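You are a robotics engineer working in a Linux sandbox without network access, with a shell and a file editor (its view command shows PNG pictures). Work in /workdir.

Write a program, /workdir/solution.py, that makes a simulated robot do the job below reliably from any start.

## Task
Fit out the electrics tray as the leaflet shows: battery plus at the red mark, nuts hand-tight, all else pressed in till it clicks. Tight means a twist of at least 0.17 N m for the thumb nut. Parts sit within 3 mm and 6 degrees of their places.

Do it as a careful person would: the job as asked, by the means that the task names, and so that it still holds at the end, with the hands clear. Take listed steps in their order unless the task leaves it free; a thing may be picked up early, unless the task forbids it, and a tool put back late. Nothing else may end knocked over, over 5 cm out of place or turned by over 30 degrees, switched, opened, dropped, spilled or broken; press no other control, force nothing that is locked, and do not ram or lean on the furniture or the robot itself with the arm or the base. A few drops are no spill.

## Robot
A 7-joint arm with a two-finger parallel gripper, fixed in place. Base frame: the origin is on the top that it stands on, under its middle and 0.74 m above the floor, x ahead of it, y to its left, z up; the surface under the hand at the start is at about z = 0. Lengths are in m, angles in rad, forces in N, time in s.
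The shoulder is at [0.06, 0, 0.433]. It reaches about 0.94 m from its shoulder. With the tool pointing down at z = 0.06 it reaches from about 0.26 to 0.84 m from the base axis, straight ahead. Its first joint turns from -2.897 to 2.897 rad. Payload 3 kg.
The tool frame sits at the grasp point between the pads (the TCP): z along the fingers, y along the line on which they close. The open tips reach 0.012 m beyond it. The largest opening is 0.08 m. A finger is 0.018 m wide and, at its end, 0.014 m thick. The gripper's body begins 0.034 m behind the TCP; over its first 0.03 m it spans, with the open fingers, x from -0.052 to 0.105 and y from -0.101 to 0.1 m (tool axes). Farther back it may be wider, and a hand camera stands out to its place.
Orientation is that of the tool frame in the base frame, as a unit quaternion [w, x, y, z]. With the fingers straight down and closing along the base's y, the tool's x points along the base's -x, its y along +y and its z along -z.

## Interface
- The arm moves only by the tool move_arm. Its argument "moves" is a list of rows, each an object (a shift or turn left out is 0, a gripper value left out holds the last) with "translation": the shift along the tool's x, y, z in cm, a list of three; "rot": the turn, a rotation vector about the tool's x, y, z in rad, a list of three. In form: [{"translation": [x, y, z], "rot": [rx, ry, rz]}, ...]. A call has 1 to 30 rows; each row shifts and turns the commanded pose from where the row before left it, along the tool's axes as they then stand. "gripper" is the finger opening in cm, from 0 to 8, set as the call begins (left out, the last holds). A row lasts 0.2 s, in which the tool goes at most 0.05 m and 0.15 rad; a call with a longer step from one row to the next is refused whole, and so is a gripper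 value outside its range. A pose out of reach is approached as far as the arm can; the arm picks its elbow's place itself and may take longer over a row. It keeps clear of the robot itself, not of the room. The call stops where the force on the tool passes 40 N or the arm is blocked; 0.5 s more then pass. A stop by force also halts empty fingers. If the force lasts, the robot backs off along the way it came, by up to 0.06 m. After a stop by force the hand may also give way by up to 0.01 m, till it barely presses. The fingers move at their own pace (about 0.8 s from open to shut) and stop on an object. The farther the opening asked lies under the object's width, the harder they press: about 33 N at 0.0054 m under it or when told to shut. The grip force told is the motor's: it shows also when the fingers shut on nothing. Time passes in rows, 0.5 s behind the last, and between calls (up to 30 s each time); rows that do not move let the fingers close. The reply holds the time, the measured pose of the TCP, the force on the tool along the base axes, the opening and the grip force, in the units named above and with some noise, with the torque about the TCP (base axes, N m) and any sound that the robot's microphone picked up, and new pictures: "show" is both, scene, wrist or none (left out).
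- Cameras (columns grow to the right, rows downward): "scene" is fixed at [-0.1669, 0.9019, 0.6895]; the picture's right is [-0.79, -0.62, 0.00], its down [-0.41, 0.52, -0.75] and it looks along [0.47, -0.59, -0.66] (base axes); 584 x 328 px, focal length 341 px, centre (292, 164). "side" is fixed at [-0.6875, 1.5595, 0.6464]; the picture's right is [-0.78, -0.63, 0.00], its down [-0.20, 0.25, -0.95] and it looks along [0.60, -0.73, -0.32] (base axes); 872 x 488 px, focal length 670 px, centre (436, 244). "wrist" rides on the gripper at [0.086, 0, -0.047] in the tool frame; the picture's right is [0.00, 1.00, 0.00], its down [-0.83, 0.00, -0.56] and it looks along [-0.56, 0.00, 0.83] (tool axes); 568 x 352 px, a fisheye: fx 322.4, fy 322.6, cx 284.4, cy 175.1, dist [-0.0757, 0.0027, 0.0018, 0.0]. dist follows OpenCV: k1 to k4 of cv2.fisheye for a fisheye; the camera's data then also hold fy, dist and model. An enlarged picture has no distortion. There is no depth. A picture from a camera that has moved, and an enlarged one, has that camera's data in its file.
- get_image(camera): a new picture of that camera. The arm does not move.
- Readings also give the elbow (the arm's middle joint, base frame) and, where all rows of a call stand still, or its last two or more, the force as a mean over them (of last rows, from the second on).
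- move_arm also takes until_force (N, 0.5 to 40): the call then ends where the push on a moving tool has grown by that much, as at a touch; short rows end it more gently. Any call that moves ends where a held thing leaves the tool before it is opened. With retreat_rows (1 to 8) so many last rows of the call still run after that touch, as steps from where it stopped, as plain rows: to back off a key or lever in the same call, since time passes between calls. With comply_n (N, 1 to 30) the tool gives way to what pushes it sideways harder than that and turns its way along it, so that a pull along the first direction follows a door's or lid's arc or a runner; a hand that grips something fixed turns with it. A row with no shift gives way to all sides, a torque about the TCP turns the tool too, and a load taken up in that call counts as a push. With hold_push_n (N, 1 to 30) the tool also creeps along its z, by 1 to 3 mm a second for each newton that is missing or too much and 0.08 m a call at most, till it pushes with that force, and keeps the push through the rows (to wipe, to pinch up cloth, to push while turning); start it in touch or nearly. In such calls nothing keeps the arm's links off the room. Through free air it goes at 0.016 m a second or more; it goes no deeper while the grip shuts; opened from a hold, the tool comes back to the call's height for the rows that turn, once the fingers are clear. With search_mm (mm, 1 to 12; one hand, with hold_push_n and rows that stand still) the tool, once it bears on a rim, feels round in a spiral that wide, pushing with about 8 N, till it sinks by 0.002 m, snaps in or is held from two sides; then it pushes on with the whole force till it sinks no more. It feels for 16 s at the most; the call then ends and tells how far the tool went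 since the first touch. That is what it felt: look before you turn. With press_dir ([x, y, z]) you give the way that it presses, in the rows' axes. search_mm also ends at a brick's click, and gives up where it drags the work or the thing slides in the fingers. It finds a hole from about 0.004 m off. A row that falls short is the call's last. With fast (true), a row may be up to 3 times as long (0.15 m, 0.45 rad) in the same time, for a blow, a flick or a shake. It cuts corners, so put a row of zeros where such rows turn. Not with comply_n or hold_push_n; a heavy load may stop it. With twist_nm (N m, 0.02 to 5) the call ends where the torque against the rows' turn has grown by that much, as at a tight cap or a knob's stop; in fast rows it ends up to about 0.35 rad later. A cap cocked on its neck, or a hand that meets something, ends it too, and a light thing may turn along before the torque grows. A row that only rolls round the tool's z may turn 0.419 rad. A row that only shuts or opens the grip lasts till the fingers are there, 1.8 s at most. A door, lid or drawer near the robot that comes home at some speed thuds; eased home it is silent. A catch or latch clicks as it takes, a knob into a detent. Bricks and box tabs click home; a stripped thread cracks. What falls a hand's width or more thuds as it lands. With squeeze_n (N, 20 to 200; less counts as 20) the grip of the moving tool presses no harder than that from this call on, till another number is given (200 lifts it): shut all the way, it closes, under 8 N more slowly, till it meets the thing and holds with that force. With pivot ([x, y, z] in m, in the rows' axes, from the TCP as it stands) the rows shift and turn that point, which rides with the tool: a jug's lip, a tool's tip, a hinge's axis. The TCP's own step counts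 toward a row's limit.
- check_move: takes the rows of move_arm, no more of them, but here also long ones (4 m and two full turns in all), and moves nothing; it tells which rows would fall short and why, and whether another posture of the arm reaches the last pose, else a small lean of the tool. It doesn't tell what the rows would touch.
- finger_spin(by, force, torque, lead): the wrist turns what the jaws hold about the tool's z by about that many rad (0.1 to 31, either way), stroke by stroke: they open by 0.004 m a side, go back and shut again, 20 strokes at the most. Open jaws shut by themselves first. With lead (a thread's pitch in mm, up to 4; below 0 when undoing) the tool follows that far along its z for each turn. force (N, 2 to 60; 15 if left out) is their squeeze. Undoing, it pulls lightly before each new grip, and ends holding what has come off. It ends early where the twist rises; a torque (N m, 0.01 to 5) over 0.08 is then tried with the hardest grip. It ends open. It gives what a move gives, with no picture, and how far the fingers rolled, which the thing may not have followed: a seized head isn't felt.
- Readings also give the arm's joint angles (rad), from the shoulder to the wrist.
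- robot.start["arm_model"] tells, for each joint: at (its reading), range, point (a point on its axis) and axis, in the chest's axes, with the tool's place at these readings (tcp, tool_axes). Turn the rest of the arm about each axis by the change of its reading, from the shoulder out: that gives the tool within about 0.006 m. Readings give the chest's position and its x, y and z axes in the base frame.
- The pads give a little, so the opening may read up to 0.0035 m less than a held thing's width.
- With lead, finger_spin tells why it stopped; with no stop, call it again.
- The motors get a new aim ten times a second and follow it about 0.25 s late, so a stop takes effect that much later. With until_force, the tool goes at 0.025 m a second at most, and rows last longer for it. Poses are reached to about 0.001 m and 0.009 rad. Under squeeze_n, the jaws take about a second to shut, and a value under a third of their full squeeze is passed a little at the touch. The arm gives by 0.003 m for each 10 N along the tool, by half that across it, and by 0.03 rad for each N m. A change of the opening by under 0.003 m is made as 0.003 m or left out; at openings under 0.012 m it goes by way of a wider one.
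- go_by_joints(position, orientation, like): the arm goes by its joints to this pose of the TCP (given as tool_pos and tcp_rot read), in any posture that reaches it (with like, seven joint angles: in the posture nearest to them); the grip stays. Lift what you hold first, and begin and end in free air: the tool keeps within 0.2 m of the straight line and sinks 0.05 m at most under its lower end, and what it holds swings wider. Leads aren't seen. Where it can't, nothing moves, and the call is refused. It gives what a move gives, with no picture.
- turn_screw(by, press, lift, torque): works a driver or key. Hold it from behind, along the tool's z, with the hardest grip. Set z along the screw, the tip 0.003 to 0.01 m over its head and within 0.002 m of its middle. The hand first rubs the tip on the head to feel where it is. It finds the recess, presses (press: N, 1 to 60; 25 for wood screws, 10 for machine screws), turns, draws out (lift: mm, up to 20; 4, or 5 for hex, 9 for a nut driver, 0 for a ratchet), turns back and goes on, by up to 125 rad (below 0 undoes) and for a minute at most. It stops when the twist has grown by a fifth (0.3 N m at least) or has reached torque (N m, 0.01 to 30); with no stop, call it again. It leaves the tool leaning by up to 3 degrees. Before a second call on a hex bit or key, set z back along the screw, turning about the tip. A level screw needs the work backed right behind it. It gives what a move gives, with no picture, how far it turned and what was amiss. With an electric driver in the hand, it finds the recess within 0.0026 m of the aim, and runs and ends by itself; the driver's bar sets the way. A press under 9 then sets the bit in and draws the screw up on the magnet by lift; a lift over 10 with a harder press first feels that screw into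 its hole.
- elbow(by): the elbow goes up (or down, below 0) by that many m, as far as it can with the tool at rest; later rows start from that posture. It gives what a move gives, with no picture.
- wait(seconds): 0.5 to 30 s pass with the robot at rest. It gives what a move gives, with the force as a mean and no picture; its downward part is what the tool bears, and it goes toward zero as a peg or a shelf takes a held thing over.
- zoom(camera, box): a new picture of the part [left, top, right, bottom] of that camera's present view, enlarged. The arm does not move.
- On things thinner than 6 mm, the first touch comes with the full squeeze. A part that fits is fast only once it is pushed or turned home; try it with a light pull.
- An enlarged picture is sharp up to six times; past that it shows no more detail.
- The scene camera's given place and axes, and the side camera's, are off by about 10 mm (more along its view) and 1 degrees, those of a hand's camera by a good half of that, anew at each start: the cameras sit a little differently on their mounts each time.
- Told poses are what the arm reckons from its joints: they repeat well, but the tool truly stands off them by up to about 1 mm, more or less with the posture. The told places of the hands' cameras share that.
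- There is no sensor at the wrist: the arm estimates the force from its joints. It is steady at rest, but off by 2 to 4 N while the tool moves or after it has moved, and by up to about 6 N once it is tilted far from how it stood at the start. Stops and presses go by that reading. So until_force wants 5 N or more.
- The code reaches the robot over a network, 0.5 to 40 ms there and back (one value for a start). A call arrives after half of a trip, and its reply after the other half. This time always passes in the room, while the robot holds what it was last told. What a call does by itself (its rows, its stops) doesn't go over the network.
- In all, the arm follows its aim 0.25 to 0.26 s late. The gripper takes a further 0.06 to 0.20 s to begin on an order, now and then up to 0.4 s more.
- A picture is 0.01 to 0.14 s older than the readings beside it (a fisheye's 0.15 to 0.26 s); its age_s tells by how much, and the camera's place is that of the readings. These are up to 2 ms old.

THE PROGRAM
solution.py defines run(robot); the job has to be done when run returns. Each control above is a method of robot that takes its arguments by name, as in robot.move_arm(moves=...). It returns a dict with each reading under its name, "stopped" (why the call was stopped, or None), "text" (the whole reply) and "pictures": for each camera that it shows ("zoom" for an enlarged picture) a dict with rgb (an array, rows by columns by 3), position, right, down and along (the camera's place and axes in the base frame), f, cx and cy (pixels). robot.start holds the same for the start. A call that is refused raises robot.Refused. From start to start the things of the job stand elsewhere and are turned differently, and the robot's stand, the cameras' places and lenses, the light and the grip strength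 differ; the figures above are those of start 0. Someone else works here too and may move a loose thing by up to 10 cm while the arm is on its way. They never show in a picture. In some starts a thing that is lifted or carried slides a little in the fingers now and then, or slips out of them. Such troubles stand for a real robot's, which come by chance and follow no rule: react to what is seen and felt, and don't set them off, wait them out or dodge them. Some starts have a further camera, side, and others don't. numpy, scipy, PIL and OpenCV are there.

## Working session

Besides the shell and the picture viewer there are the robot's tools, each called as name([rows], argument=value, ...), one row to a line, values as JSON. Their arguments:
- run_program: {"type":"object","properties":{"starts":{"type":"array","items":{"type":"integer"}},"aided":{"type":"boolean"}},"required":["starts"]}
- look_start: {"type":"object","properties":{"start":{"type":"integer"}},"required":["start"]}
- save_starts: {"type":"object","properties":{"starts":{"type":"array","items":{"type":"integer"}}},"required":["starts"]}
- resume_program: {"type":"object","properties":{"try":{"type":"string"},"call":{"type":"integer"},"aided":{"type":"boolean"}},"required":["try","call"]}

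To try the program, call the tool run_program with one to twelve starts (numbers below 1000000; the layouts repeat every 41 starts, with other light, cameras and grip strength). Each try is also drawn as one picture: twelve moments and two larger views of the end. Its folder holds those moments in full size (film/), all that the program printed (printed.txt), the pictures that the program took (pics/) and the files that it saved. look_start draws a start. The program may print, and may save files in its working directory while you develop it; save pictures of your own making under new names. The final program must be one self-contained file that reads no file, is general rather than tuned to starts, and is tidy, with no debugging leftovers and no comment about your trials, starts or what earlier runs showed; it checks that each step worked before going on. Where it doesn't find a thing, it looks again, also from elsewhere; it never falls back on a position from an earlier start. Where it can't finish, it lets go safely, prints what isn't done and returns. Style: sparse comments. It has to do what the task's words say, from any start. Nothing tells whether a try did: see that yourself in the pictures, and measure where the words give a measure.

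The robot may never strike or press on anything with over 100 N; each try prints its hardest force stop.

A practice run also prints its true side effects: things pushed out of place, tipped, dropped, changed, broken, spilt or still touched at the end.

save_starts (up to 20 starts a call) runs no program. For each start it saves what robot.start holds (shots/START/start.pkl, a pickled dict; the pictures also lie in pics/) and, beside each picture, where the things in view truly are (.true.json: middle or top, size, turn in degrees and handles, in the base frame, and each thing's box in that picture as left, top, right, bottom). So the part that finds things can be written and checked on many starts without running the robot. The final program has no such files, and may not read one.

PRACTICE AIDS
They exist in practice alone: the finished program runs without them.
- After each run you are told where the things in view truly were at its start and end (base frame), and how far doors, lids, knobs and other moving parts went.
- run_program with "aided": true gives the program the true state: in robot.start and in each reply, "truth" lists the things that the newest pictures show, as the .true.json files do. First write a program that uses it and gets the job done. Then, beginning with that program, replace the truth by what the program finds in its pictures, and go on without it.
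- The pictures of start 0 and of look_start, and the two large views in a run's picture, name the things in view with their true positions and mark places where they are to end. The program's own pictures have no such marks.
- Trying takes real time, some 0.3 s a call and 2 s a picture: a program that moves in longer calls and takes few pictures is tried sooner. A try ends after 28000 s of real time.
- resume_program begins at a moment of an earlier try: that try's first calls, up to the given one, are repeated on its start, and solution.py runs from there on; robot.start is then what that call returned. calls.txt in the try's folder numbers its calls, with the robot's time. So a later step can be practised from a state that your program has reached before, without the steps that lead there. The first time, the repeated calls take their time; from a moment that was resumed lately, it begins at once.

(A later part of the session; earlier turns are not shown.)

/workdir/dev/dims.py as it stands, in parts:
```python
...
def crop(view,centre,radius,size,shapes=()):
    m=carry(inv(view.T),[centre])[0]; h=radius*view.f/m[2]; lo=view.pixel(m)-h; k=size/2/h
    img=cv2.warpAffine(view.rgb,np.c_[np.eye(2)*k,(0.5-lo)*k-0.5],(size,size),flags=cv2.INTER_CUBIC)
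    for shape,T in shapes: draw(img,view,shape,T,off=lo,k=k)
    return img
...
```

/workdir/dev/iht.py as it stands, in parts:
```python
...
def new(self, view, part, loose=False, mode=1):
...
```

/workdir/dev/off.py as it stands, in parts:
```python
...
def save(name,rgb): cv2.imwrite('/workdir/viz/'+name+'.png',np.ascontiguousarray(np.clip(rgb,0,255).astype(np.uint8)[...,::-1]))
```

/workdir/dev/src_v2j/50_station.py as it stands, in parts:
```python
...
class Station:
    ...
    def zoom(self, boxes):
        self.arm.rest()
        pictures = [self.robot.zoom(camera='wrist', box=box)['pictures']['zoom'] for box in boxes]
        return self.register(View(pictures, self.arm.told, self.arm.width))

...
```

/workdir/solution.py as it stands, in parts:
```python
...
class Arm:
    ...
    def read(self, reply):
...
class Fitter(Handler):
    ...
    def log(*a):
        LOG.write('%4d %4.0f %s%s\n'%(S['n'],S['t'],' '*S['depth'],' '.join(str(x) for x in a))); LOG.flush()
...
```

run_program(starts=[293,294,295,296,297,298,299,300,301,302])

```text
start 293: the program ran to its end; ended at 1880 s after 1177 calls; force stops 0; side effects: none; picture: runs/066_start293/film.png
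truly, at the start (base frame, m): scooter battery middle [0.395, 0.445, 0.056], turned -90.0 degrees; hold-down bar middle [0.325, 0.445, 0.022], turned -90.0 degrees; five amp fuse middle [0.409, -0.081, 0.012], turned 75.0 degrees; ten amp fuse middle [0.431, -0.2, 0.003], turned -110.0 degrees; fifteen amp fuse middle [0.386, -0.177, 0.012], turned -81.0 degrees; ten amp fuse middle [0.279, -0.078, 0.019], turned 40.0 degrees; twenty amp fuse middle [0.275, -0.031, 0.018], turned -90.0 degrees; thirty amp fuse middle [0.282, -0.174, 0.012], turned -52.0 degrees; thumb nut middle [0.27, 0.527, 0.017], turned 165.0 degrees; thumb nut middle [0.228, 0.365, 0.017], turned -80.0 degrees; terminal cap middle [0.143, 0.603, 0.008], turned -94.0 degrees; terminal cap middle [0.283, 0.357, 0.017], turned 166.0 degrees; square relay middle [0.411, 0.229, 0.021], turned -106.0 degrees; square relay middle [0.335, -0.075, 0.028], turned -90.0 degrees; ignition unit middle [0.479, -0.033, 0.012], turned 166.0 degrees; finned regulator middle [0.4, -0.12, 0.028], turned -90.0 degrees
truly, at the end (base frame, m): scooter battery middle [0.343, 0.224, 0.072], turned -90.0 degrees; hold-down bar middle [0.353, 0.225, 0.116], turned -90.0 degrees; five amp fuse middle [0.238, 0.288, 0.034], turned -90.0 degrees; ten amp fuse middle [0.237, 0.268, 0.034], turned 90.0 degrees; fifteen amp fuse middle [0.237, 0.248, 0.034], turned 90.0 degrees; ten amp fuse middle [0.237, 0.228, 0.034], turned 88.0 degrees; twenty amp fuse middle [0.237, 0.208, 0.034], turned -90.0 degrees; thirty amp fuse middle [0.237, 0.188, 0.034], turned -92.0 degrees; thumb nut middle [0.352, 0.154, 0.121], turned 54.0 degrees; thumb nut middle [0.353, 0.294, 0.121], turned 162.0 degrees; terminal cap middle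 [0.334, 0.264, 0.119], turned -11.0 degrees; terminal cap middle [0.333, 0.184, 0.119], turned 32.0 degrees; square relay middle [0.289, 0.28, 0.044], turned -90.0 degrees; square relay middle [0.289, 0.215, 0.044], turned 89.0 degrees; ignition unit middle [0.343, 0.084, 0.052], turned -90.0 degrees; finned regulator middle [0.245, 0.085, 0.044], turned -90.0 degrees
Setback: the arm was stopped on its way
Setback: the ignition unit slipped from the fingers
The tray is fitted out.
robot 1880 s, real 2564 s, cpu 114 s, calls 1172, rss 300

start 294: the program ran to its end; ended at 1912 s after 1226 calls; force stops 0; side effects: none; picture: runs/066_start294/film.png
truly, at the start (base frame, m): scooter battery middle [0.735, 0.177, 0.056], turned -135.0 degrees; hold-down bar middle [0.686, 0.226, 0.022], turned -135.0 degrees; five amp fuse middle [0.308, -0.27, 0.012], turned -175.0 degrees; ten amp fuse middle [0.345, -0.08, 0.012], turned 125.0 degrees; fifteen amp fuse middle [0.226, -0.163, 0.018], turned -135.0 degrees; ten amp fuse middle [0.221, -0.21, 0.003], turned -5.0 degrees; twenty amp fuse middle [0.442, -0.218, 0.003], turned 149.0 degrees; thirty amp fuse middle [0.362, -0.142, 0.012], turned 49.0 degrees; thumb nut middle [0.662, 0.295, 0.017], turned 61.0 degrees; thumb nut middle [0.586, 0.21, 0.017], turned 34.0 degrees; terminal cap middle [0.752, 0.373, 0.008], turned -22.0 degrees; terminal cap middle [0.573, 0.304, 0.017], turned -78.0 degrees; square relay middle [0.545, -0.134, 0.012], turned 147.0 degrees; square relay middle [0.325, -0.149, 0.028], turned -135.0 degrees; ignition unit middle [0.649, -0.01, 0.027], turned -127.0 degrees; finned regulator middle [0.339, -0.226, 0.028], turned -135.0 degrees
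truly, at the end (base frame, m): scooter battery middle [0.544, 0.058, 0.072], turned -135.0 degrees; hold-down bar middle [0.55, 0.052, 0.116], turned 45.0 degrees; five amp fuse middle [0.513, 0.177, 0.034], turned 45.0 degrees; ten amp fuse middle [0.471, 0.135, 0.034], turned 45.0 degrees; fifteen amp fuse middle [0.485, 0.149, 0.034], turned -135.0 degrees; ten amp fuse middle [0.499, 0.163, 0.034], turned 44.0 degrees; twenty amp fuse middle [0.457, 0.121, 0.034], turned 45.0 degrees; thirty amp fuse middle [0.442, 0.107, 0.034], turned 44.0 degrees; thumb nut middle [0.5, 0.002, 0.121], turned 76.0 degrees; thumb nut middle [0.599, 0.101, 0.121], turned -94.0 degrees; terminal cap middle [0.566, 0.093, 0.119], turned -60.0 degrees; terminal cap middle [0.509, 0.037, 0.119], turned 13.0 degrees; square relay middle [0.544, 0.135, 0.044], turned -135.0 degrees; square relay middle [0.498, 0.089, 0.044], turned 45.0 degrees; ignition unit middle [0.444, -0.041, 0.052], turned 45.0 degrees; finned regulator middle [0.375, 0.028, 0.044], turned -135.0 degrees
Setback: the 20 A fuse slipped from the fingers
Setback: the arm was stopped on its way
Setback: the 10 A fuse slipped from the fingers
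Setback: the flasher slipped from the fingers
The tray is fitted out.
robot 1912 s, real 2587 s, cpu 131 s, calls 1225, rss 308

start 295: the program ran to its end; ended at 3171 s after 2244 calls; force stops 0; side effects: none; picture: runs/066_start295/film.png
truly, at the start (base frame, m): scooter battery middle [0.395, 0.545, 0.056], turned -90.0 degrees; hold-down bar middle [0.306, 0.613, 0.015], turned -116.0 degrees; five amp fuse middle [0.31, -0.064, 0.012], turned -165.0 degrees; ten amp fuse middle [0.275, 0.1, 0.018], turned -90.0 degrees; fifteen amp fuse middle [0.333, -0.037, 0.012], turned 71.0 degrees; ten amp fuse middle [0.275, 0.038, 0.018], turned -90.0 degrees; twenty amp fuse middle [0.394, -0.124, 0.003], turned 16.0 degrees; thirty amp fuse middle [0.31, -0.013, 0.012], turned -99.0 degrees; thumb nut middle [0.226, 0.628, 0.017], turned 86.0 degrees; thumb nut middle [0.306, 0.472, 0.017], turned 48.0 degrees; terminal cap middle [0.028, 0.601, 0.008], turned -173.0 degrees; terminal cap middle [0.215, 0.446, 0.017], turned 89.0 degrees; square relay middle [0.4, 0.09, 0.028], turned 90.0 degrees; square relay middle [0.335, 0.025, 0.028], turned -90.0 degrees; ignition unit middle [0.48, 0.231, 0.012], turned 80.0 degrees; finned regulator middle [0.4, 0.014, 0.028], turned -13.0 degrees
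truly, at the end (base frame, m): scooter battery middle [0.344, 0.326, 0.072], turned -90.0 degrees; hold-down bar middle [0.353, 0.326, 0.116], turned 90.0 degrees; five amp fuse middle [0.238, 0.389, 0.034], turned 90.0 degrees; ten amp fuse middle [0.238, 0.369, 0.034], turned 90.0 degrees; fifteen amp fuse middle [0.238, 0.349, 0.034], turned 92.0 degrees; ten amp fuse middle [0.237, 0.329, 0.034], turned -91.0 degrees; twenty amp fuse middle [0.237, 0.309, 0.034], turned 89.0 degrees; thirty amp fuse middle [0.237, 0.289, 0.034], turned 90.0 degrees; thumb nut middle [0.352, 0.255, 0.121], turned 50.0 degrees; thumb nut middle [0.353, 0.395, 0.121], turned 4.0 degrees; terminal cap middle [0.334, 0.366, 0.119], turned 79.0 degrees; terminal cap middle [0.334, 0.286, 0.119], turned -2.0 degrees; square relay middle [0.289, 0.38, 0.044], turned -90.0 degrees; square relay middle [0.29, 0.316, 0.044], turned 90.0 degrees; ignition unit middle [0.343, 0.185, 0.052], turned -90.0 degrees; finned regulator middle [0.245, 0.186, 0.044], turned 90.0 degrees
Setback: the arm was stopped on its way
Setback: the 20 A fuse slipped from the fingers
Setback: the fingers met something beside the 20 A fuse
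Setback: the 10 A fuse slipped from the fingers
Setback: the fingers missed the 10 A fuse
Setback: the fingers met something beside the fuse cover
The tray is fitted out.
robot 3171 s, real 4072 s, cpu 287 s, calls 2166, rss 317

start 296: the program ran to its end; ended at 2399 s after 1600 calls; force stops 1, the hardest at 40 N; side effects: none; picture: runs/066_start296/film.png
truly, at the start (base frame, m): scooter battery middle [0.345, 0.645, 0.056], turned -90.0 degrees; hold-down bar middle [0.275, 0.645, 0.022], turned -90.0 degrees; five amp fuse middle [0.269, 0.022, 0.012], turned -73.0 degrees; ten amp fuse middle [0.356, 0.04, 0.012], turned -67.0 degrees; fifteen amp fuse middle [0.406, 0.082, 0.003], turned -99.0 degrees; ten amp fuse middle [0.249, 0.114, 0.012], turned 18.0 degrees; twenty amp fuse middle [0.319, 0.035, 0.012], turned -153.0 degrees; thirty amp fuse middle [0.365, 0.122, 0.012], turned 120.0 degrees; thumb nut middle [0.22, 0.69, 0.017], turned -90.0 degrees; thumb nut middle [0.233, 0.621, 0.017], turned 158.0 degrees; terminal cap middle [0.144, 0.779, 0.008], turned -8.0 degrees; terminal cap middle [0.353, 0.731, 0.017], turned -160.0 degrees; square relay middle [0.285, 0.19, 0.028], turned -90.0 degrees; square relay middle [0.415, 0.126, 0.012], turned -15.0 degrees; ignition unit middle [0.35, 0.175, 0.036], turned -90.0 degrees; finned regulator middle [0.35, 0.08, 0.028], turned -90.0 degrees
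truly, at the end (base frame, m): scooter battery middle [0.293, 0.425, 0.072], turned -90.0 degrees; hold-down bar middle [0.302, 0.425, 0.116], turned -90.0 degrees; five amp fuse middle [0.187, 0.488, 0.034], turned 89.0 degrees; ten amp fuse middle [0.187, 0.468, 0.034], turned 91.0 degrees; fifteen amp fuse middle [0.187, 0.448, 0.034], turned 90.0 degrees; ten amp fuse middle [0.187, 0.428, 0.034], turned 90.0 degrees; twenty amp fuse middle [0.187, 0.408, 0.034], turned 91.0 degrees; thirty amp fuse middle [0.187, 0.388, 0.034], turned -90.0 degrees; thumb nut middle [0.302, 0.355, 0.121], turned -133.0 degrees; thumb nut middle [0.302, 0.495, 0.121], turned -20.0 degrees; terminal cap middle [0.284, 0.465, 0.119], turned -168.0 degrees; terminal cap middle [0.284, 0.385, 0.119], turned 156.0 degrees; square relay middle [0.239, 0.48, 0.044], turned 90.0 degrees; square relay middle [0.239, 0.415, 0.044], turned 90.0 degrees; ignition unit middle [0.293, 0.285, 0.052], turned -89.0 degrees; finned regulator middle [0.195, 0.285, 0.044], turned -90.0 degrees
Setback: the flasher slipped from the fingers
Setback: the red cap slipped from the fingers
The tray is fitted out.
robot 2399 s, real 3300 s, cpu 146 s, calls 1600, rss 323

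start 297: the program ran to its end; ended at 1821 s after 1148 calls; force stops 1, the hardest at 40 N; side effects: none; picture: runs/066_start297/film.png
truly, at the start (base frame, m): scooter battery middle [0.751, 0.193, 0.056], turned 72.0 degrees; hold-down bar middle [0.686, 0.226, 0.022], turned -135.0 degrees; five amp fuse middle [0.302, -0.273, 0.012], turned -136.0 degrees; ten amp fuse middle [0.336, -0.053, 0.018], turned -135.0 degrees; fifteen amp fuse middle [0.262, -0.241, 0.008], turned -122.0 degrees; ten amp fuse middle [0.383, -0.184, 0.012], turned 91.0 degrees; twenty amp fuse middle [0.286, -0.136, 0.012], turned 132.0 degrees; thirty amp fuse middle [0.373, -0.324, 0.003], turned -159.0 degrees; thumb nut middle [0.702, 0.323, 0.017], turned 167.0 degrees; thumb nut middle [0.617, 0.253, 0.017], turned 9.0 degrees; terminal cap middle [0.754, 0.373, 0.008], turned 49.0 degrees; terminal cap middle [0.551, 0.295, 0.017], turned -32.0 degrees; square relay middle [0.527, -0.134, 0.012], turned 68.0 degrees; square relay middle [0.325, -0.149, 0.028], turned -135.0 degrees; ignition unit middle [0.397, -0.125, 0.036], turned 69.0 degrees; finned regulator middle [0.339, -0.226, 0.028], turned -135.0 degrees
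truly, at the end (base frame, m): scooter battery middle [0.543, 0.058, 0.072], turned -135.0 degrees; hold-down bar middle [0.55, 0.052, 0.116], turned 45.0 degrees; five amp fuse middle [0.513, 0.177, 0.034], turned 45.0 degrees; ten amp fuse middle [0.471, 0.135, 0.034], turned 45.0 degrees; fifteen amp fuse middle [0.485, 0.149, 0.034], turned 46.0 degrees; ten amp fuse middle [0.499, 0.163, 0.034], turned 45.0 degrees; twenty amp fuse middle [0.457, 0.121, 0.034], turned 45.0 degrees; thirty amp fuse middle [0.443, 0.107, 0.034], turned -136.0 degrees; thumb nut middle [0.5, 0.002, 0.121], turned -22.0 degrees; thumb nut middle [0.6, 0.101, 0.121], turned -168.0 degrees; terminal cap middle [0.565, 0.093, 0.119], turned -56.0 degrees; terminal cap middle [0.508, 0.037, 0.119], turned 31.0 degrees; square relay middle [0.544, 0.135, 0.044], turned -135.0 degrees; square relay middle [0.498, 0.089, 0.044], turned 45.0 degrees; ignition unit middle [0.444, -0.041, 0.052], turned 46.0 degrees; finned regulator middle [0.375, 0.028, 0.044], turned 45.0 degrees
The tray is fitted out.
robot 1821 s, real 2431 s, cpu 118 s, calls 1145, rss 309

start 298: the program ran to its end; ended at 2255 s after 1396 calls; force stops 1, the hardest at 40 N; side effects: none; picture: runs/066_start298/film.png
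truly, at the start (base frame, m): scooter battery middle [0.395, 0.545, 0.056], turned -90.0 degrees; hold-down bar middle [0.25, 0.456, 0.015], turned -1.0 degrees; five amp fuse middle [0.49, 0.02, 0.003], turned 7.0 degrees; ten amp fuse middle [0.232, 0.115, 0.012], turned -93.0 degrees; fifteen amp fuse middle [0.368, -0.055, 0.012], turned -4.0 degrees; ten amp fuse middle [0.426, -0.005, 0.012], turned -78.0 degrees; twenty amp fuse middle [0.403, 0.028, 0.012], turned 179.0 degrees; thirty amp fuse middle [0.313, -0.092, 0.006], turned -90.0 degrees; thumb nut middle [0.252, 0.601, 0.017], turned 110.0 degrees; thumb nut middle [0.331, 0.526, 0.017], turned 96.0 degrees; terminal cap middle [0.251, 0.688, 0.008], turned 151.0 degrees; terminal cap middle [0.151, 0.518, 0.008], turned 54.0 degrees; square relay middle [0.368, 0.071, 0.021], turned 166.0 degrees; square relay middle [0.335, 0.025, 0.028], turned -90.0 degrees; ignition unit middle [0.464, 0.152, 0.027], turned -99.0 degrees; finned regulator middle [0.41, -0.079, 0.028], turned 96.0 degrees
truly, at the end (base frame, m): scooter battery middle [0.344, 0.326, 0.072], turned -90.0 degrees; hold-down bar middle [0.353, 0.326, 0.116], turned 90.0 degrees; five amp fuse middle [0.237, 0.389, 0.034], turned 91.0 degrees; ten amp fuse middle [0.237, 0.329, 0.034], turned 90.0 degrees; fifteen amp fuse middle [0.237, 0.349, 0.034], turned 91.0 degrees; ten amp fuse middle [0.237, 0.369, 0.034], turned 90.0 degrees; twenty amp fuse middle [0.237, 0.309, 0.034], turned 90.0 degrees; thirty amp fuse middle [0.237, 0.289, 0.034], turned 90.0 degrees; thumb nut middle [0.352, 0.256, 0.121], turned -142.0 degrees; thumb nut middle [0.352, 0.396, 0.121], turned -150.0 degrees; terminal cap middle [0.334, 0.366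, 0.119], turned -51.0 degrees; terminal cap middle [0.334, 0.286, 0.119], turned 95.0 degrees; square relay middle [0.289, 0.381, 0.044], turned -89.0 degrees; square relay middle [0.289, 0.316, 0.044], turned -90.0 degrees; ignition unit middle [0.343, 0.186, 0.052], turned -90.0 degrees; finned regulator middle [0.245, 0.186, 0.044], turned 90.0 degrees
Setback: the fingers met something beside the fuse cover
The tray is fitted out.
robot 2255 s, real 2895 s, cpu 202 s, calls 1383, rss 316

start 299: the program ran to its end; ended at 2891 s after 1930 calls; force stops 5, the hardest at 44 N; side effects: none; picture: runs/066_start299/film.png
truly, at the start (base frame, m): scooter battery middle [0.665, 0.106, 0.056], turned -135.0 degrees; hold-down bar middle [0.615, 0.155, 0.022], turned -135.0 degrees; five amp fuse middle [0.239, -0.31, 0.012], turned -76.0 degrees; ten amp fuse middle [0.228, -0.2, 0.012], turned -138.0 degrees; fifteen amp fuse middle [0.234, -0.244, 0.012], turned 75.0 degrees; ten amp fuse middle [0.239, -0.397, 0.003], turned 11.0 degrees; twenty amp fuse middle [0.244, -0.176, 0.012], turned -140.0 degrees; thirty amp fuse middle [0.237, -0.122, 0.012], turned -142.0 degrees; thumb nut middle [0.619, 0.259, 0.017], turned 6.0 degrees; thumb nut middle [0.535, 0.21, 0.017], turned 10.0 degrees; terminal cap middle [0.654, 0.346, 0.008], turned -126.0 degrees; terminal cap middle [0.424, 0.216, 0.008], turned -126.0 degrees; square relay middle [0.3, -0.173, 0.028], turned -135.0 degrees; square relay middle [0.255, -0.219, 0.028], turned -135.0 degrees; ignition unit middle [0.478, -0.204, 0.012], turned 161.0 degrees; finned regulator middle [0.291, -0.271, 0.028], turned -43.0 degrees
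truly, at the end (base frame, m): scooter battery middle [0.472, -0.013, 0.072], turned -135.0 degrees; hold-down bar middle [0.479, -0.02, 0.116], turned 45.0 degrees; five amp fuse middle [0.442, 0.106, 0.034], turned 45.0 degrees; ten amp fuse middle [0.428, 0.092, 0.034], turned 45.0 degrees; fifteen amp fuse middle [0.414, 0.078, 0.034], turned -135.0 degrees; ten amp fuse middle [0.4, 0.064, 0.034], turned -134.0 degrees; twenty amp fuse middle [0.386, 0.05, 0.034], turned 45.0 degrees; thirty amp fuse middle [0.372, 0.036, 0.034], turned -135.0 degrees; thumb nut middle [0.429, -0.069, 0.121], turned -69.0 degrees; thumb nut middle [0.529, 0.03, 0.121], turned -50.0 degrees; terminal cap middle [0.493, 0.022, 0.119], turned 147.0 degrees; terminal cap middle [0.437, -0.035, 0.119], turned -124.0 degrees; square relay middle [0.474, 0.064, 0.044], turned 44.0 degrees; square relay middle [0.428, 0.018, 0.044], turned -135.0 degrees; ignition unit middle [0.373, -0.112, 0.052], turned -135.0 degrees; finned regulator middle [0.304, -0.043, 0.044], turned -135.0 degrees
Setback: the 20 A fuse slipped from the fingers
Setback: the fingers missed the 20 A fuse
Setback: the arm was stopped on its way
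Setback: the 10 A fuse slipped from the fingers
Setback: the fingers missed the 15 A fuse
Setback: the 15 A fuse slipped from the fingers
The tray is fitted out.
robot 2891 s, real 3648 s, cpu 222 s, calls 1928, rss 325

start 300: the program ran to its end; ended at 1845 s after 1161 calls; force stops 0; side effects: none; picture: runs/066_start300/film.png
truly, at the start (base frame, m): scooter battery middle [0.735, 0.177, 0.056], turned -135.0 degrees; hold-down bar middle [0.686, 0.226, 0.022], turned -135.0 degrees; five amp fuse middle [0.297, -0.125, 0.012], turned 172.0 degrees; ten amp fuse middle [0.336, -0.053, 0.018], turned -135.0 degrees; fifteen amp fuse middle [0.22, -0.196, 0.01], turned -135.0 degrees; ten amp fuse middle [0.248, -0.141, 0.018], turned 46.0 degrees; twenty amp fuse middle [0.248, -0.213, 0.012], turned -109.0 degrees; thirty amp fuse middle [0.384, -0.285, 0.003], turned 68.0 degrees; thumb nut middle [0.68, 0.325, 0.017], turned -55.0 degrees; thumb nut middle [0.576, 0.231, 0.017], turned 2.0 degrees; terminal cap middle [0.619, 0.334, 0.017], turned -78.0 degrees; terminal cap middle [0.782, 0.249, 0.017], turned -8.0 degrees; square relay middle [0.554, -0.031, 0.021], turned -62.0 degrees; square relay middle [0.325, -0.149, 0.028], turned -135.0 degrees; ignition unit middle [0.407, -0.159, 0.036], turned -135.0 degrees; finned regulator middle [0.279, -0.31, 0.021], turned -49.0 degrees
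truly, at the end (base frame, m): scooter battery middle [0.544, 0.058, 0.072], turned -135.0 degrees; hold-down bar middle [0.549, 0.051, 0.116], turned 44.0 degrees; five amp fuse middle [0.513, 0.177, 0.034], turned -135.0 degrees; ten amp fuse middle [0.47, 0.135, 0.034], turned 45.0 degrees; fifteen amp fuse middle [0.485, 0.149, 0.034], turned 44.0 degrees; ten amp fuse middle [0.499, 0.163, 0.034], turned 45.0 degrees; twenty amp fuse middle [0.456, 0.121, 0.034], turned 46.0 degrees; thirty amp fuse middle [0.442, 0.107, 0.034], turned 45.0 degrees; thumb nut middle [0.5, 0.002, 0.121], turned -90.0 degrees; thumb nut middle [0.599, 0.101, 0.121], turned -145.0 degrees; terminal cap middle [0.565, 0.093, 0.119], turned -16.0 degrees; terminal cap middle [0.509, 0.036, 0.119], turned -18.0 degrees; square relay middle [0.544, 0.135, 0.044], turned -135.0 degrees; square relay middle [0.498, 0.089, 0.044], turned 45.0 degrees; ignition unit middle [0.444, -0.041, 0.052], turned -134.0 degrees; finned regulator middle [0.375, 0.028, 0.044], turned -135.0 degrees
Setback: the arm was stopped on its way
Setback: the 30 A fuse slipped from the fingers
Setback: the fingers missed the 15 A fuse
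The tray is fitted out.
robot 1845 s, real 2458 s, cpu 120 s, calls 1160, rss 309

start 301: the program ran to its end; ended at 1997 s after 1311 calls; force stops 0; side effects: none; picture: runs/066_start301/film.png
truly, at the start (base frame, m): scooter battery middle [0.395, 0.545, 0.056], turned -90.0 degrees; hold-down bar middle [0.323, 0.579, 0.022], turned -91.0 degrees; five amp fuse middle [0.304, -0.111, 0.003], turned -53.0 degrees; ten amp fuse middle [0.463, 0.037, 0.003], turned 4.0 degrees; fifteen amp fuse middle [0.351, -0.075, 0.012], turned -130.0 degrees; ten amp fuse middle [0.275, 0.038, 0.018], turned -90.0 degrees; twenty amp fuse middle [0.36, 0.057, 0.012], turned -97.0 degrees; thirty amp fuse middle [0.271, -0.072, 0.012], turned -18.0 degrees; thumb nut middle [0.254, 0.634, 0.017], turned 59.0 degrees; thumb nut middle [0.296, 0.453, 0.017], turned 157.0 degrees; terminal cap middle [0.035, 0.552, 0.008], turned 34.0 degrees; terminal cap middle [0.456, 0.586, 0.008], turned -32.0 degrees; square relay middle [0.335, 0.09, 0.028], turned -90.0 degrees; square relay middle [0.335, 0.025, 0.028], turned -90.0 degrees; ignition unit middle [0.4, 0.075, 0.036], turned -90.0 degrees; finned regulator middle [0.427, -0.115, 0.021], turned -85.0 degrees
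truly, at the end (base frame, m): scooter battery middle [0.344, 0.324, 0.072], turned -90.0 degrees; hold-down bar middle [0.354, 0.326, 0.116], turned 90.0 degrees; five amp fuse middle [0.238, 0.388, 0.034], turned -89.0 degrees; ten amp fuse middle [0.238, 0.368, 0.034], turned -92.0 degrees; fifteen amp fuse middle [0.238, 0.348, 0.034], turned 90.0 degrees; ten amp fuse middle [0.238, 0.328, 0.034], turned -91.0 degrees; twenty amp fuse middle [0.238, 0.308, 0.034], turned 90.0 degrees; thirty amp fuse middle [0.238, 0.288, 0.034], turned 90.0 degrees; thumb nut middle [0.353, 0.255, 0.121], turned 158.0 degrees; thumb nut middle [0.353, 0.395, 0.121], turned -146.0 degrees; terminal cap middle [0.334, 0.364, 0.119], turned -42.0 degrees; terminal cap middle [0.335, 0.284, 0.119], turned 151.0 degrees; square relay middle [0.29, 0.38, 0.044], turned -91.0 degrees; square relay middle [0.29, 0.315, 0.044], turned 90.0 degrees; ignition unit middle [0.344, 0.185, 0.052], turned -89.0 degrees; finned regulator middle [0.246, 0.185, 0.044], turned 90.0 degrees
Setback: the fingers missed the 30 A fuse
Setback: the arm found no way to a place
The tray is fitted out.
robot 1996 s, real 2757 s, cpu 153 s, calls 1259, rss 302

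start 302: the program ran to its end; ended at 1559 s after 938 calls; force stops 0; side effects: none; picture: runs/066_start302/film.png
truly, at the start (base frame, m): scooter battery middle [0.735, 0.177, 0.056], turned -135.0 degrees; hold-down bar middle [0.754, 0.299, 0.016], turned 46.0 degrees; five amp fuse middle [0.405, -0.28, 0.003], turned 152.0 degrees; ten amp fuse middle [0.308, 0.065, 0.007], turned 135.0 degrees; fifteen amp fuse middle [0.226, -0.163, 0.018], turned -135.0 degrees; ten amp fuse middle [0.294, -0.268, 0.011], turned -135.0 degrees; twenty amp fuse middle [0.314, -0.075, 0.018], turned -135.0 degrees; thirty amp fuse middle [0.221, -0.198, 0.009], turned -135.0 degrees; thumb nut middle [0.648, 0.303, 0.017], turned 16.0 degrees; thumb nut middle [0.619, 0.237, 0.017], turned -135.0 degrees; terminal cap middle [0.66, 0.381, 0.017], turned 105.0 degrees; terminal cap middle [0.566, 0.281, 0.017], turned -123.0 degrees; square relay middle [0.371, -0.103, 0.028], turned -135.0 degrees; square relay middle [0.293, -0.121, 0.028], turned 135.0 degrees; ignition unit middle [0.505, -0.088, 0.036], turned 41.0 degrees; finned regulator middle [0.362, -0.205, 0.028], turned 173.0 degrees
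truly, at the end (base frame, m): scooter battery middle [0.543, 0.058, 0.072], turned -135.0 degrees; hold-down bar middle [0.55, 0.051, 0.116], turned 45.0 degrees; five amp fuse middle [0.513, 0.177, 0.034], turned 45.0 degrees; ten amp fuse middle [0.47, 0.135, 0.034], turned -136.0 degrees; fifteen amp fuse middle [0.485, 0.149, 0.034], turned -135.0 degrees; ten amp fuse middle [0.499, 0.163, 0.035], turned -133.0 degrees; twenty amp fuse middle [0.456, 0.121, 0.034], turned -135.0 degrees; thirty amp fuse middle [0.442, 0.106, 0.034], turned -136.0 degrees; thumb nut middle [0.5, 0.002, 0.121], turned -65.0 degrees; thumb nut middle [0.599, 0.101, 0.121], turned 98.0 degrees; terminal cap middle [0.565, 0.093, 0.119], turned 41.0 degrees; terminal cap middle [0.508, 0.036, 0.119], turned 101.0 degrees; square relay middle [0.544, 0.135, 0.044], turned 45.0 degrees; square relay middle [0.498, 0.089, 0.044], turned -135.0 degrees; ignition unit middle [0.444, -0.041, 0.052], turned 45.0 degrees; finned regulator middle [0.375, 0.028, 0.044], turned 45.0 degrees
Setback: the arm was stopped on its way
Setback: the 30 A fuse slipped from the fingers
The tray is fitted out.
robot 1559 s, real 2214 s, cpu 99 s, calls 938, rss 305
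```

```bash
cd /workdir; python3 - <<'EOF'
from PIL import Image, ImageDraw
import glob
im=Image.new('RGB',(480*4,300*3))
for i,s in enumerate(range(293,303)):
    x=Image.open('runs/066_start%d/film.png'%s).convert('RGB'); w,h=x.size
    x=x.crop((640,600,1280,1000)).resize((480,300)); im.paste(x,(480*(i%4),300*(i//4)))
im.save('/tmp/w0.png')
im=Image.new('RGB',(400*5,400*2))
for i,s in enumerate(range(293,303)):
    f=sorted(glob.glob('runs/066_start%d/pics/*zoom.png'%s),key=lambda p:int(p.split('/')[-1].split('_')[0]))
    x=Image.open(f[-1]).convert('RGB'); x.thumbnail((400,400)); ImageDraw.Draw(x).text((4,4),'%d %s'%(s,f[-1][-13:]),fill='yellow'); im.paste(x,(400*(i%5),400*(i//5)))
im.save('/tmp/w.png')
EOF
cat dev/clicks.py | head -20; for s in 293 294 295 296 297 298 299 300 301 302; do echo -n "$s snaps: "; grep -ci 'snap\|click' runs/066_start$s/log.txt; done; tail -25 runs/066_start295/log.txt | cut -c1-170
```

```text
import re,sys,glob,collections
st=collections.defaultdict(list)
for f in sum([sorted(glob.glob('/workdir/runs/%s*/log.txt'%a)) for a in sys.argv[1:]],[]):
    snap=False
    for l in open(f):
        if re.search(r'\d +(insert|press) ',l): snap=False
        if 'snap' in l or 'click' in l: snap=True
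        m=re.search(r'drive .*\[(\D.*|\d+ A fuse) (-?\d+)\] = (-?[\d.]+)',l)
        if m:
            k='fuse' if 'A fuse' in m[1] else m[1]; st[k].append((snap,float(m[3]),f.split('/')[-2][-9:],l.split()[0]))
for k,v in st.items():
    c=[x[1] for x in v if x[0]]
    print(k,'clicked',len(c),(min(c),max(c)) if c else '', 'no:',[(x[1],x[2].split('t')[-1],x[3]) if x[1]<2 and k not in('battery','bar','thumb nut') else round(x[1],1) for x in v if not x[0]])
293 snaps: 14
294 snaps: 14
295 snaps: 15
296 snaps: 14
297 snaps: 14
298 snaps: 14
299 snaps: 15
300 snaps: 14
301 snaps: 14
302 snaps: 14
2128 3134  view 273 (568, 568) drift [ 0.  -0.9  0.3] tool [-161.4  -69.9   62.4]/y-178,t0
2128 3134  sighted black cap True Find([-165.5  -70.1   16.6] z[0.0, 0.0, 1.0] 0.91 R)   moved 1.2
2134 3140  descend [-159.5  -70.    24.8]/y-178,t0 [0. 0. 1.] 12.28 = 0.26 
2137 3144 = True 
2137 3144 insert [ -5.  49. 111.]/y-90,t180 [black cap -5]
2143 3150  view 274 (568, 568) drift [-0.   0.1 -0.4] tool [ -5.4  42.5 146.3]/y-269,t0
2143 3150  in_hand 1.48 shift [-3.8 -1.9  1.2] turn [-0.1  0.9  0. ] w14.7 
2148 3157   . move [ -6.3  39.8 126. ] F [ 1.7 -4.6  0.9] w14.7 ['heard: snap', 'stopped in row 12: UF']
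2148 3157  drive [ -6.6  38.3 128. ]/y-269,t0 [black cap -4] = -2.06 
2149 3158  release [ -4.1  50.8 111. ]/y-90,t180
2153 3162  view 275 (568, 568) drift [-0.   0.  -0.4] tool [ -6.5  38.5 161.6]/y89,t0
2153 3162  sighted  True Find([ -4.6  47.7 118.5] z[0.0, 0.0, 1.0] 0.87 R)   moved 3.2
2153 3162 = True 
2153 3162 finish <black cap [ -4.6  47.7 118.5]> [black cap -4]
2153 3162 review _
2159 3165  view 276 (904, 1108) drift [ 0.3 -0.4 -0.2] tool [ -9.2 -24.2 272.1]/y-269,t3
2165 3169  view 277 (1108, 1109) drift [ 0.2 -0.9 -0.1] tool [ 25.9   7.8 272.7]/y-180,t2
2165 3169  sighted fuse cover True Find([-57.7 -48.   36.5] z[-0.0, -0.0, 1.0] 0.78 R)   moved 0.3
2165 3169  sighted relay True Find([-98.3   2.1  47.2] z[0.0, -0.0, 1.0] 0.62 R)   moved 3.8
2165 3169  sighted relay True Find([-33.6   3.4  47.2] z[-0.0, 0.0, 1.0] 0.62 R)   moved 4.2
2165 3169  sighted flasher True Find([30.8  3.2 49.2] z[-0.0, 0.0, 1.0] 0.68 R)   moved 3.5
2165 3169  sighted regulator True Find([ 93.4 -40.6  47.2] z[0.0, -0.0, 1.0] 0.73 R)   moved 3.6
2165 3169  sighted ignition unit True Find([93.9 55.6 55.2] z[-0.0, -0.0, 1.0] 0.77 R)   moved 4.1
2165 3169  sighted red cap True Find([-85.   48.7 121.7] z[0.0, -0.0, 1.0] 0.53 R)   moved 3.3
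2165 3169  sighted black cap True Find([ -2.8  48.4 121.7] z[-0.0, 0.0, 1.0] 0.62 R)   moved 3.9
```

View /tmp/w.png

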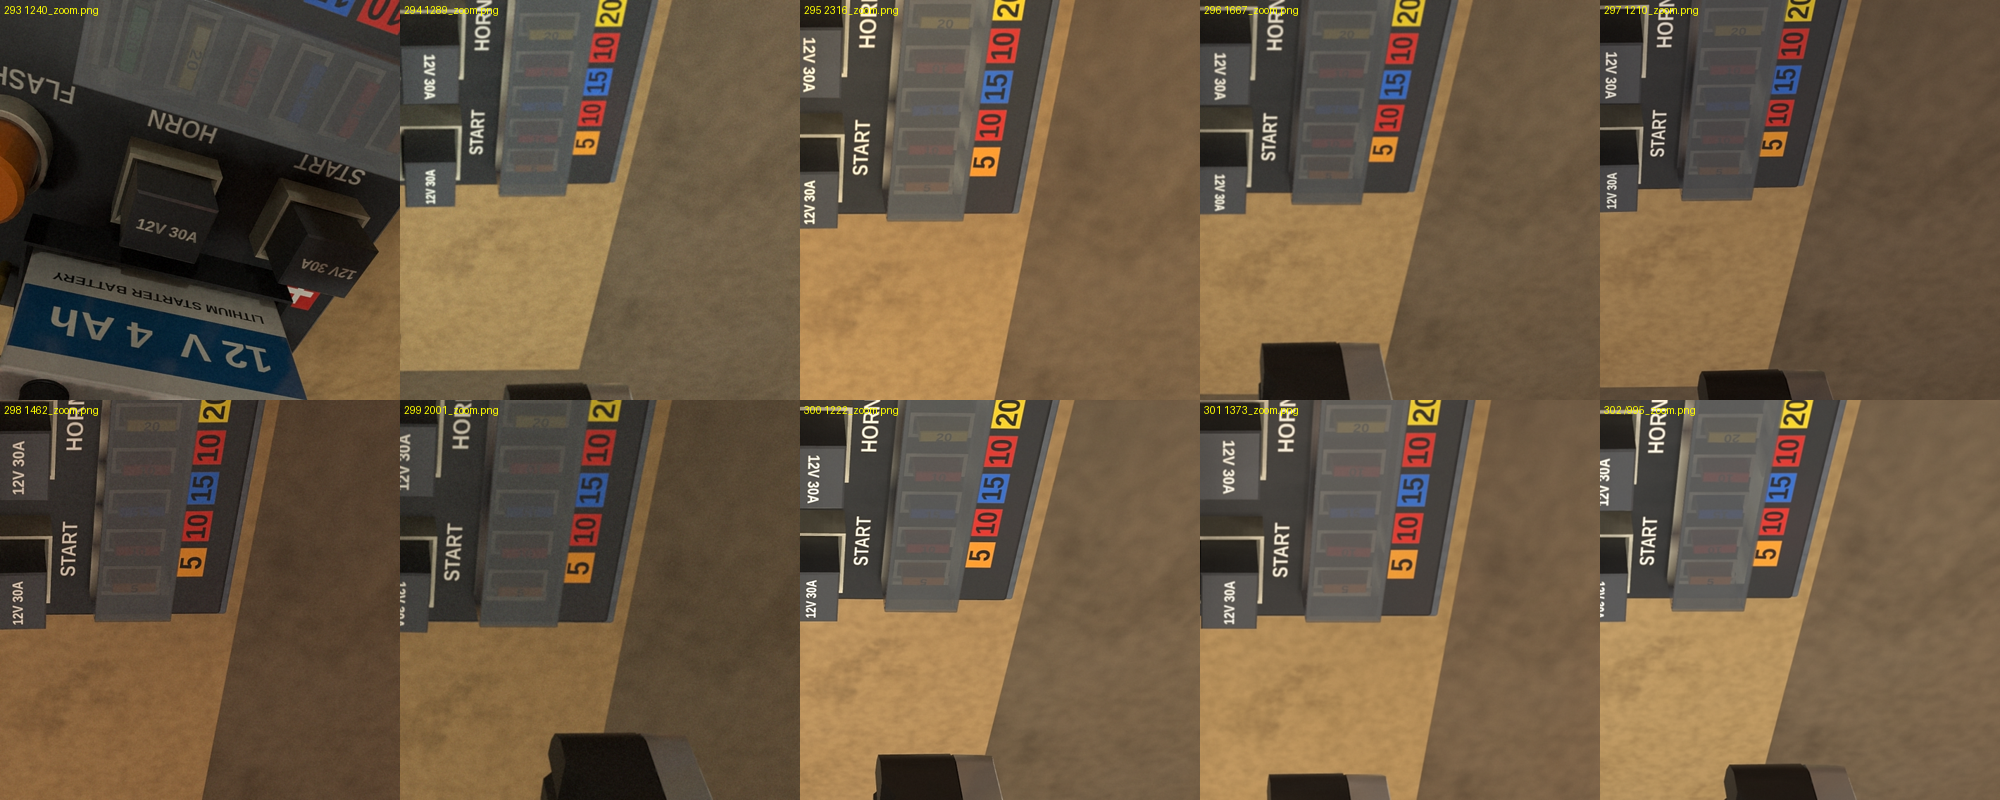

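View /tmp/w0.png

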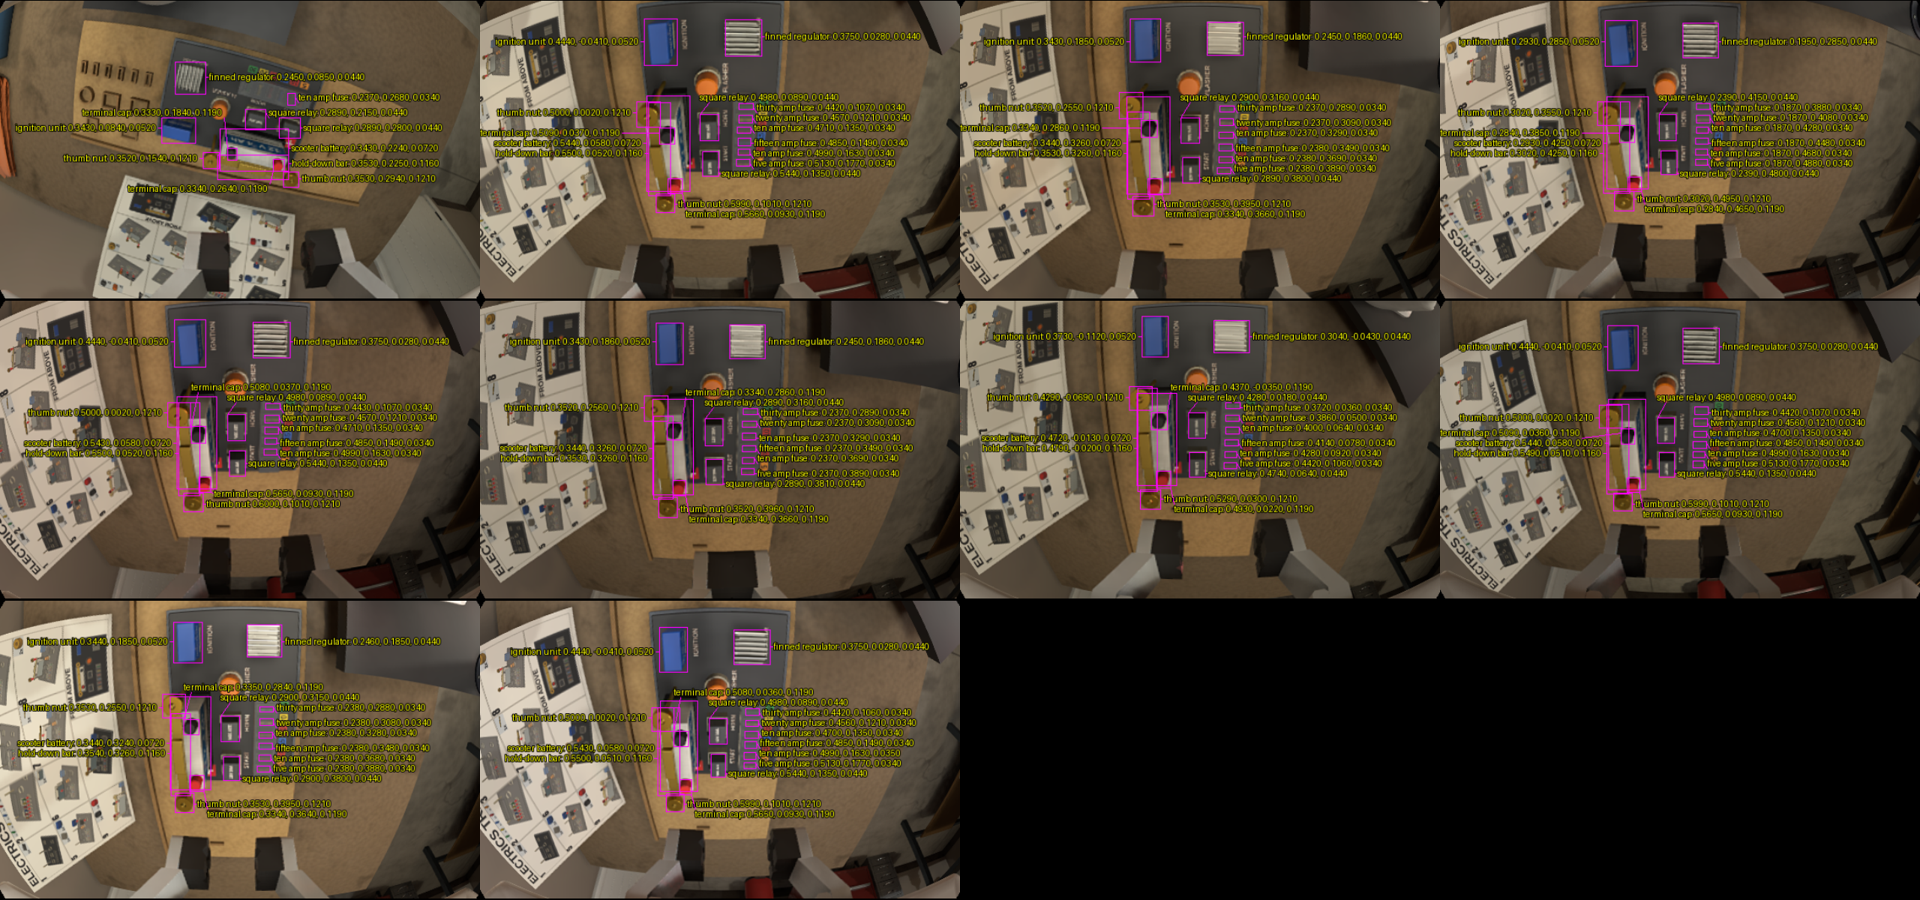

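```bash
cd /workdir; for s in 293 294 295 296 297 298 299 300 301 302; do echo -n "$s twist: "; grep -E 'twist' runs/066_start$s/log.txt | grep -oE '= [-0-9.]+' | tr '\n' ' '; echo; done; grep -n -B3 -A3 'twist' runs/066_start302/log.txt | cut -c1-200 | tail -20; grep -n "no way to a place" -B12 src/50_station.py | head -60; dev/build.sh; grep -n '#' solution.py | cut -c1-190; awk 'length>130' solution.py | wc -l; grep -n "print(" solution.py
```

```text
293 twist: 
294 twist: 
295 twist: 
296 twist: 
297 twist: 
298 twist: 
299 twist: 
300 twist: 
301 twist: 
302 twist: 
470- 799 1318 screw [thumb nut -115]
471- 804 1322  view 105 (568, 568) drift [ 0.1 -0.3 -0.2] tool [-115.    66.5  154.3]/y74,t0
472- 806 1326  descend [-115.   67.  136.]/y75,t0 = 0.34 
473: 807 1377  . fing [-114.8   66.1  135.7] F [-0.2 -0.9  0.8] w37.6 ['fingers rolled: 8.255', 'strokes: 5', 'stopped: the twist at the wrist rose to the torque asked for']
474- 821 1389 = True 
475- 821 1389 screw [thumb nut 25]
476- 826 1393  view 106 (568, 568) drift [ 0.8 -0.6 -0.2] tool [ 26.   66.6 154. ]/y-179,t0
477- 829 1397  descend [ 25.  67. 136.]/y-180,t0 = 0.64 
478: 830 1437  . fing [ 25.5  66.1 135.2] F [ 0.9 -1.7  0.4] w37.4 ['fingers rolled: 7.4', 'strokes: 5', 'stopped: the twist at the wrist rose to the torque asked for']
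479- 844 1449 = True 
480- 844 1449 screw [thumb nut -115]
481- 849 1453  view 107 (568, 568) drift [ 0.3 -0.8 -0.3] tool [-115.4   66.9  153.8]/y-225,t0
482- 854 1458  descend [-115.   67.  136.]/y-225,t0 = -0.10 
483: 855 1471  . fing [-115.4   66.6  135.7] F [ 0.5 -0.1 -0.7] w37.6 ['fingers rolled: 0.035', 'strokes: 2', 'stopped: the twist at the wrist rose to the torque asked for']
484- 869 1483 = True 
485- 869 1483 ###### [red cap -85] rss 305
486- 869 1483 next_step <red cap [-356.3  -87.8   17.3]> [red cap -85] = Plan(0.7 red cap P=[-350.9  -90.5   24. ]/y-206,t0 Seat-85^0 w16 ) 
139-        if rise:
140-            self.arm.nudge(UP * rise, 15)
141-        while len(barred) < 25:
142-            way = self.route(q, barred)
143-            for left, stop in zip(range(len(way))[::-1], way):
144-                if not self.arm.swing(stop, None if left else shifted(T, UP * lift)):
145-                    barred.append((self.arm.q, stop))
146-                    break
147-            else:
148-                if not lift or self.arm.line(T, 12):
149-                    return
150-                break
151:        raise Trouble('the arm found no way to a place')
27:# ---------------------------------------------------------------- geometry
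179:# ---------------------------------------------------------------- the arm
342:        if norm(held_to[:3, 3] - self.aim[:3, 3]) > 3:  # near its own body the robot cuts a move short unasked
422:# ---------------------------------------------------------------- seeing
821:# ---------------------------------------------------------------- the bench
975:# ---------------------------------------------------------------- the parts
1110:# ---------------------------------------------------------------- finding parts in pictures
1295:# ---------------------------------------------------------------- moving about and looking
1599:# ---------------------------------------------------------------- choosing grips
1760:        if self.kind is REGULATOR:  # seen across the fins, one fin is easily taken for the next
2265:# ---------------------------------------------------------------- keeping track of the parts
2528:# ---------------------------------------------------------------- handling the parts
2
3010:                print('Setback:', trouble)
3092:                print('Setback:', trouble)
3103:                print('Setback:', trouble)
3172:        print('Stopped:', trouble)
3176:    print('Not done: ' + ', '.join(missing) if missing else 'The tray is fitted out.')
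```

```bash
cd /workdir; python3 - <<'EOF'
import glob,re
for f in sorted(glob.glob('runs/066_*/log.txt')):
    L=[(int(l.split()[1]),l.split('######')[1].split('rss')[0].strip()) for l in open(f) if '######' in l]
    g=sorted([(b[0]-a[0],a[1]) for a,b in zip(L,L[1:])])[::-1][:3]
    t=open(f).read()
    print(f.split('/')[1],g,'loosen',t.count('loosen '),'hard',t.count('rose to the torque'),'follow',t.count('follow_tray'))
EOF
python3 - <<'EOF'
import ast,re,collections
s=open('/workdir/solution.py').read(); t=ast.parse(s)
names=[n.name for n in ast.walk(t) if isinstance(n,(ast.FunctionDef,ast.ClassDef))]+[x.id for n in t.body if isinstance(n,ast.Assign) for tg in n.targets for x in ast.walk(tg) if isinstance(x,ast.Name)]
print('unused:',[n for n in names if len(re.findall(r'\b%s\b'%n,s))<2 and not n.startswith('__')])
attrs=collections.Counter(n.attr for n in ast.walk(t) if isinstance(n,ast.Attribute) and isinstance(n.ctx,ast.Load))
print('never read:',{n.attr for n in ast.walk(t) if isinstance(n,ast.Attribute) and isinstance(n.ctx,ast.Store) and not attrs[n.attr]})
for f in ast.walk(t):
    if isinstance(f,ast.FunctionDef):
        loads={n.id for n in ast.walk(f) if isinstance(n,ast.Name) and isinstance(n.ctx,ast.Load)}
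        un=[a.arg for a in f.args.args if a.arg not in loads and a.arg!='self']+[n.id for n in ast.walk(f) if isinstance(n,ast.Name) and isinstance(n.ctx,ast.Store) and n.id not in loads and n.id!='_']
        if un: print(f.name,un)
print([l for l in s.split('\n') if len(l)>130])
print(re.findall(r'(?i)truth|open\(|pickle|trial|start \d',s))
EOF
```

```text
066_start293 [(509, '[thumb nut 25]'), (149, '[30 A fuse -8]'), (135, '[5 A fuse -108]')] loosen 0 hard 3 follow 2
066_start294 [(489, '[thumb nut 25]'), (221, '[10 A fuse -88]'), (141, '[30 A fuse -8]')] loosen 0 hard 3 follow 0
066_start295 [(552, '[thumb nut 25]'), (498, '[10 A fuse -88]'), (471, '[15 A fuse -68]')] loosen 0 hard 3 follow 4
066_start296 [(508, '[thumb nut 25]'), (303, '[bar -45]'), (182, '[30 A fuse -8]')] loosen 0 hard 2 follow 5
066_start297 [(494, '[thumb nut 25]'), (163, '[20 A fuse -28]'), (145, '[15 A fuse -68]')] loosen 0 hard 3 follow 0
066_start298 [(490, '[thumb nut 25]'), (331, '[fuse cover -58]'), (167, '[10 A fuse -48]')] loosen 0 hard 3 follow 1
066_start299 [(514, '[thumb nut 25]'), (302, '[bar -45]'), (298, '[15 A fuse -68]')] loosen 0 hard 3 follow 3
066_start300 [(495, '[thumb nut 25]'), (181, '[30 A fuse -8]'), (167, '[15 A fuse -68]')] loosen 0 hard 3 follow 0
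066_start301 [(503, '[thumb nut 25]'), (180, '[fuse cover -58]'), (156, '[30 A fuse -8]')] loosen 0 hard 3 follow 1
066_start302 [(488, '[thumb nut 25]'), (160, '[30 A fuse -8]'), (131, '[10 A fuse -88]')] loosen 0 hard 3 follow 0
unused: ['run']
never read: set()
['        cost = np.repeat([c for _, c in spots], 16) + passage(shifted(T @ part.G, UP * 0.4), width, UP, self.around(part), spare=3)', '            unlikely = (0.36 if loose else 1) * (1.2 * turn + 0.08 * max(-slide[2] - 0.7, 0)) + 0.16 * np.tanh(norm(slide[::2]) / 2)']
[]
```

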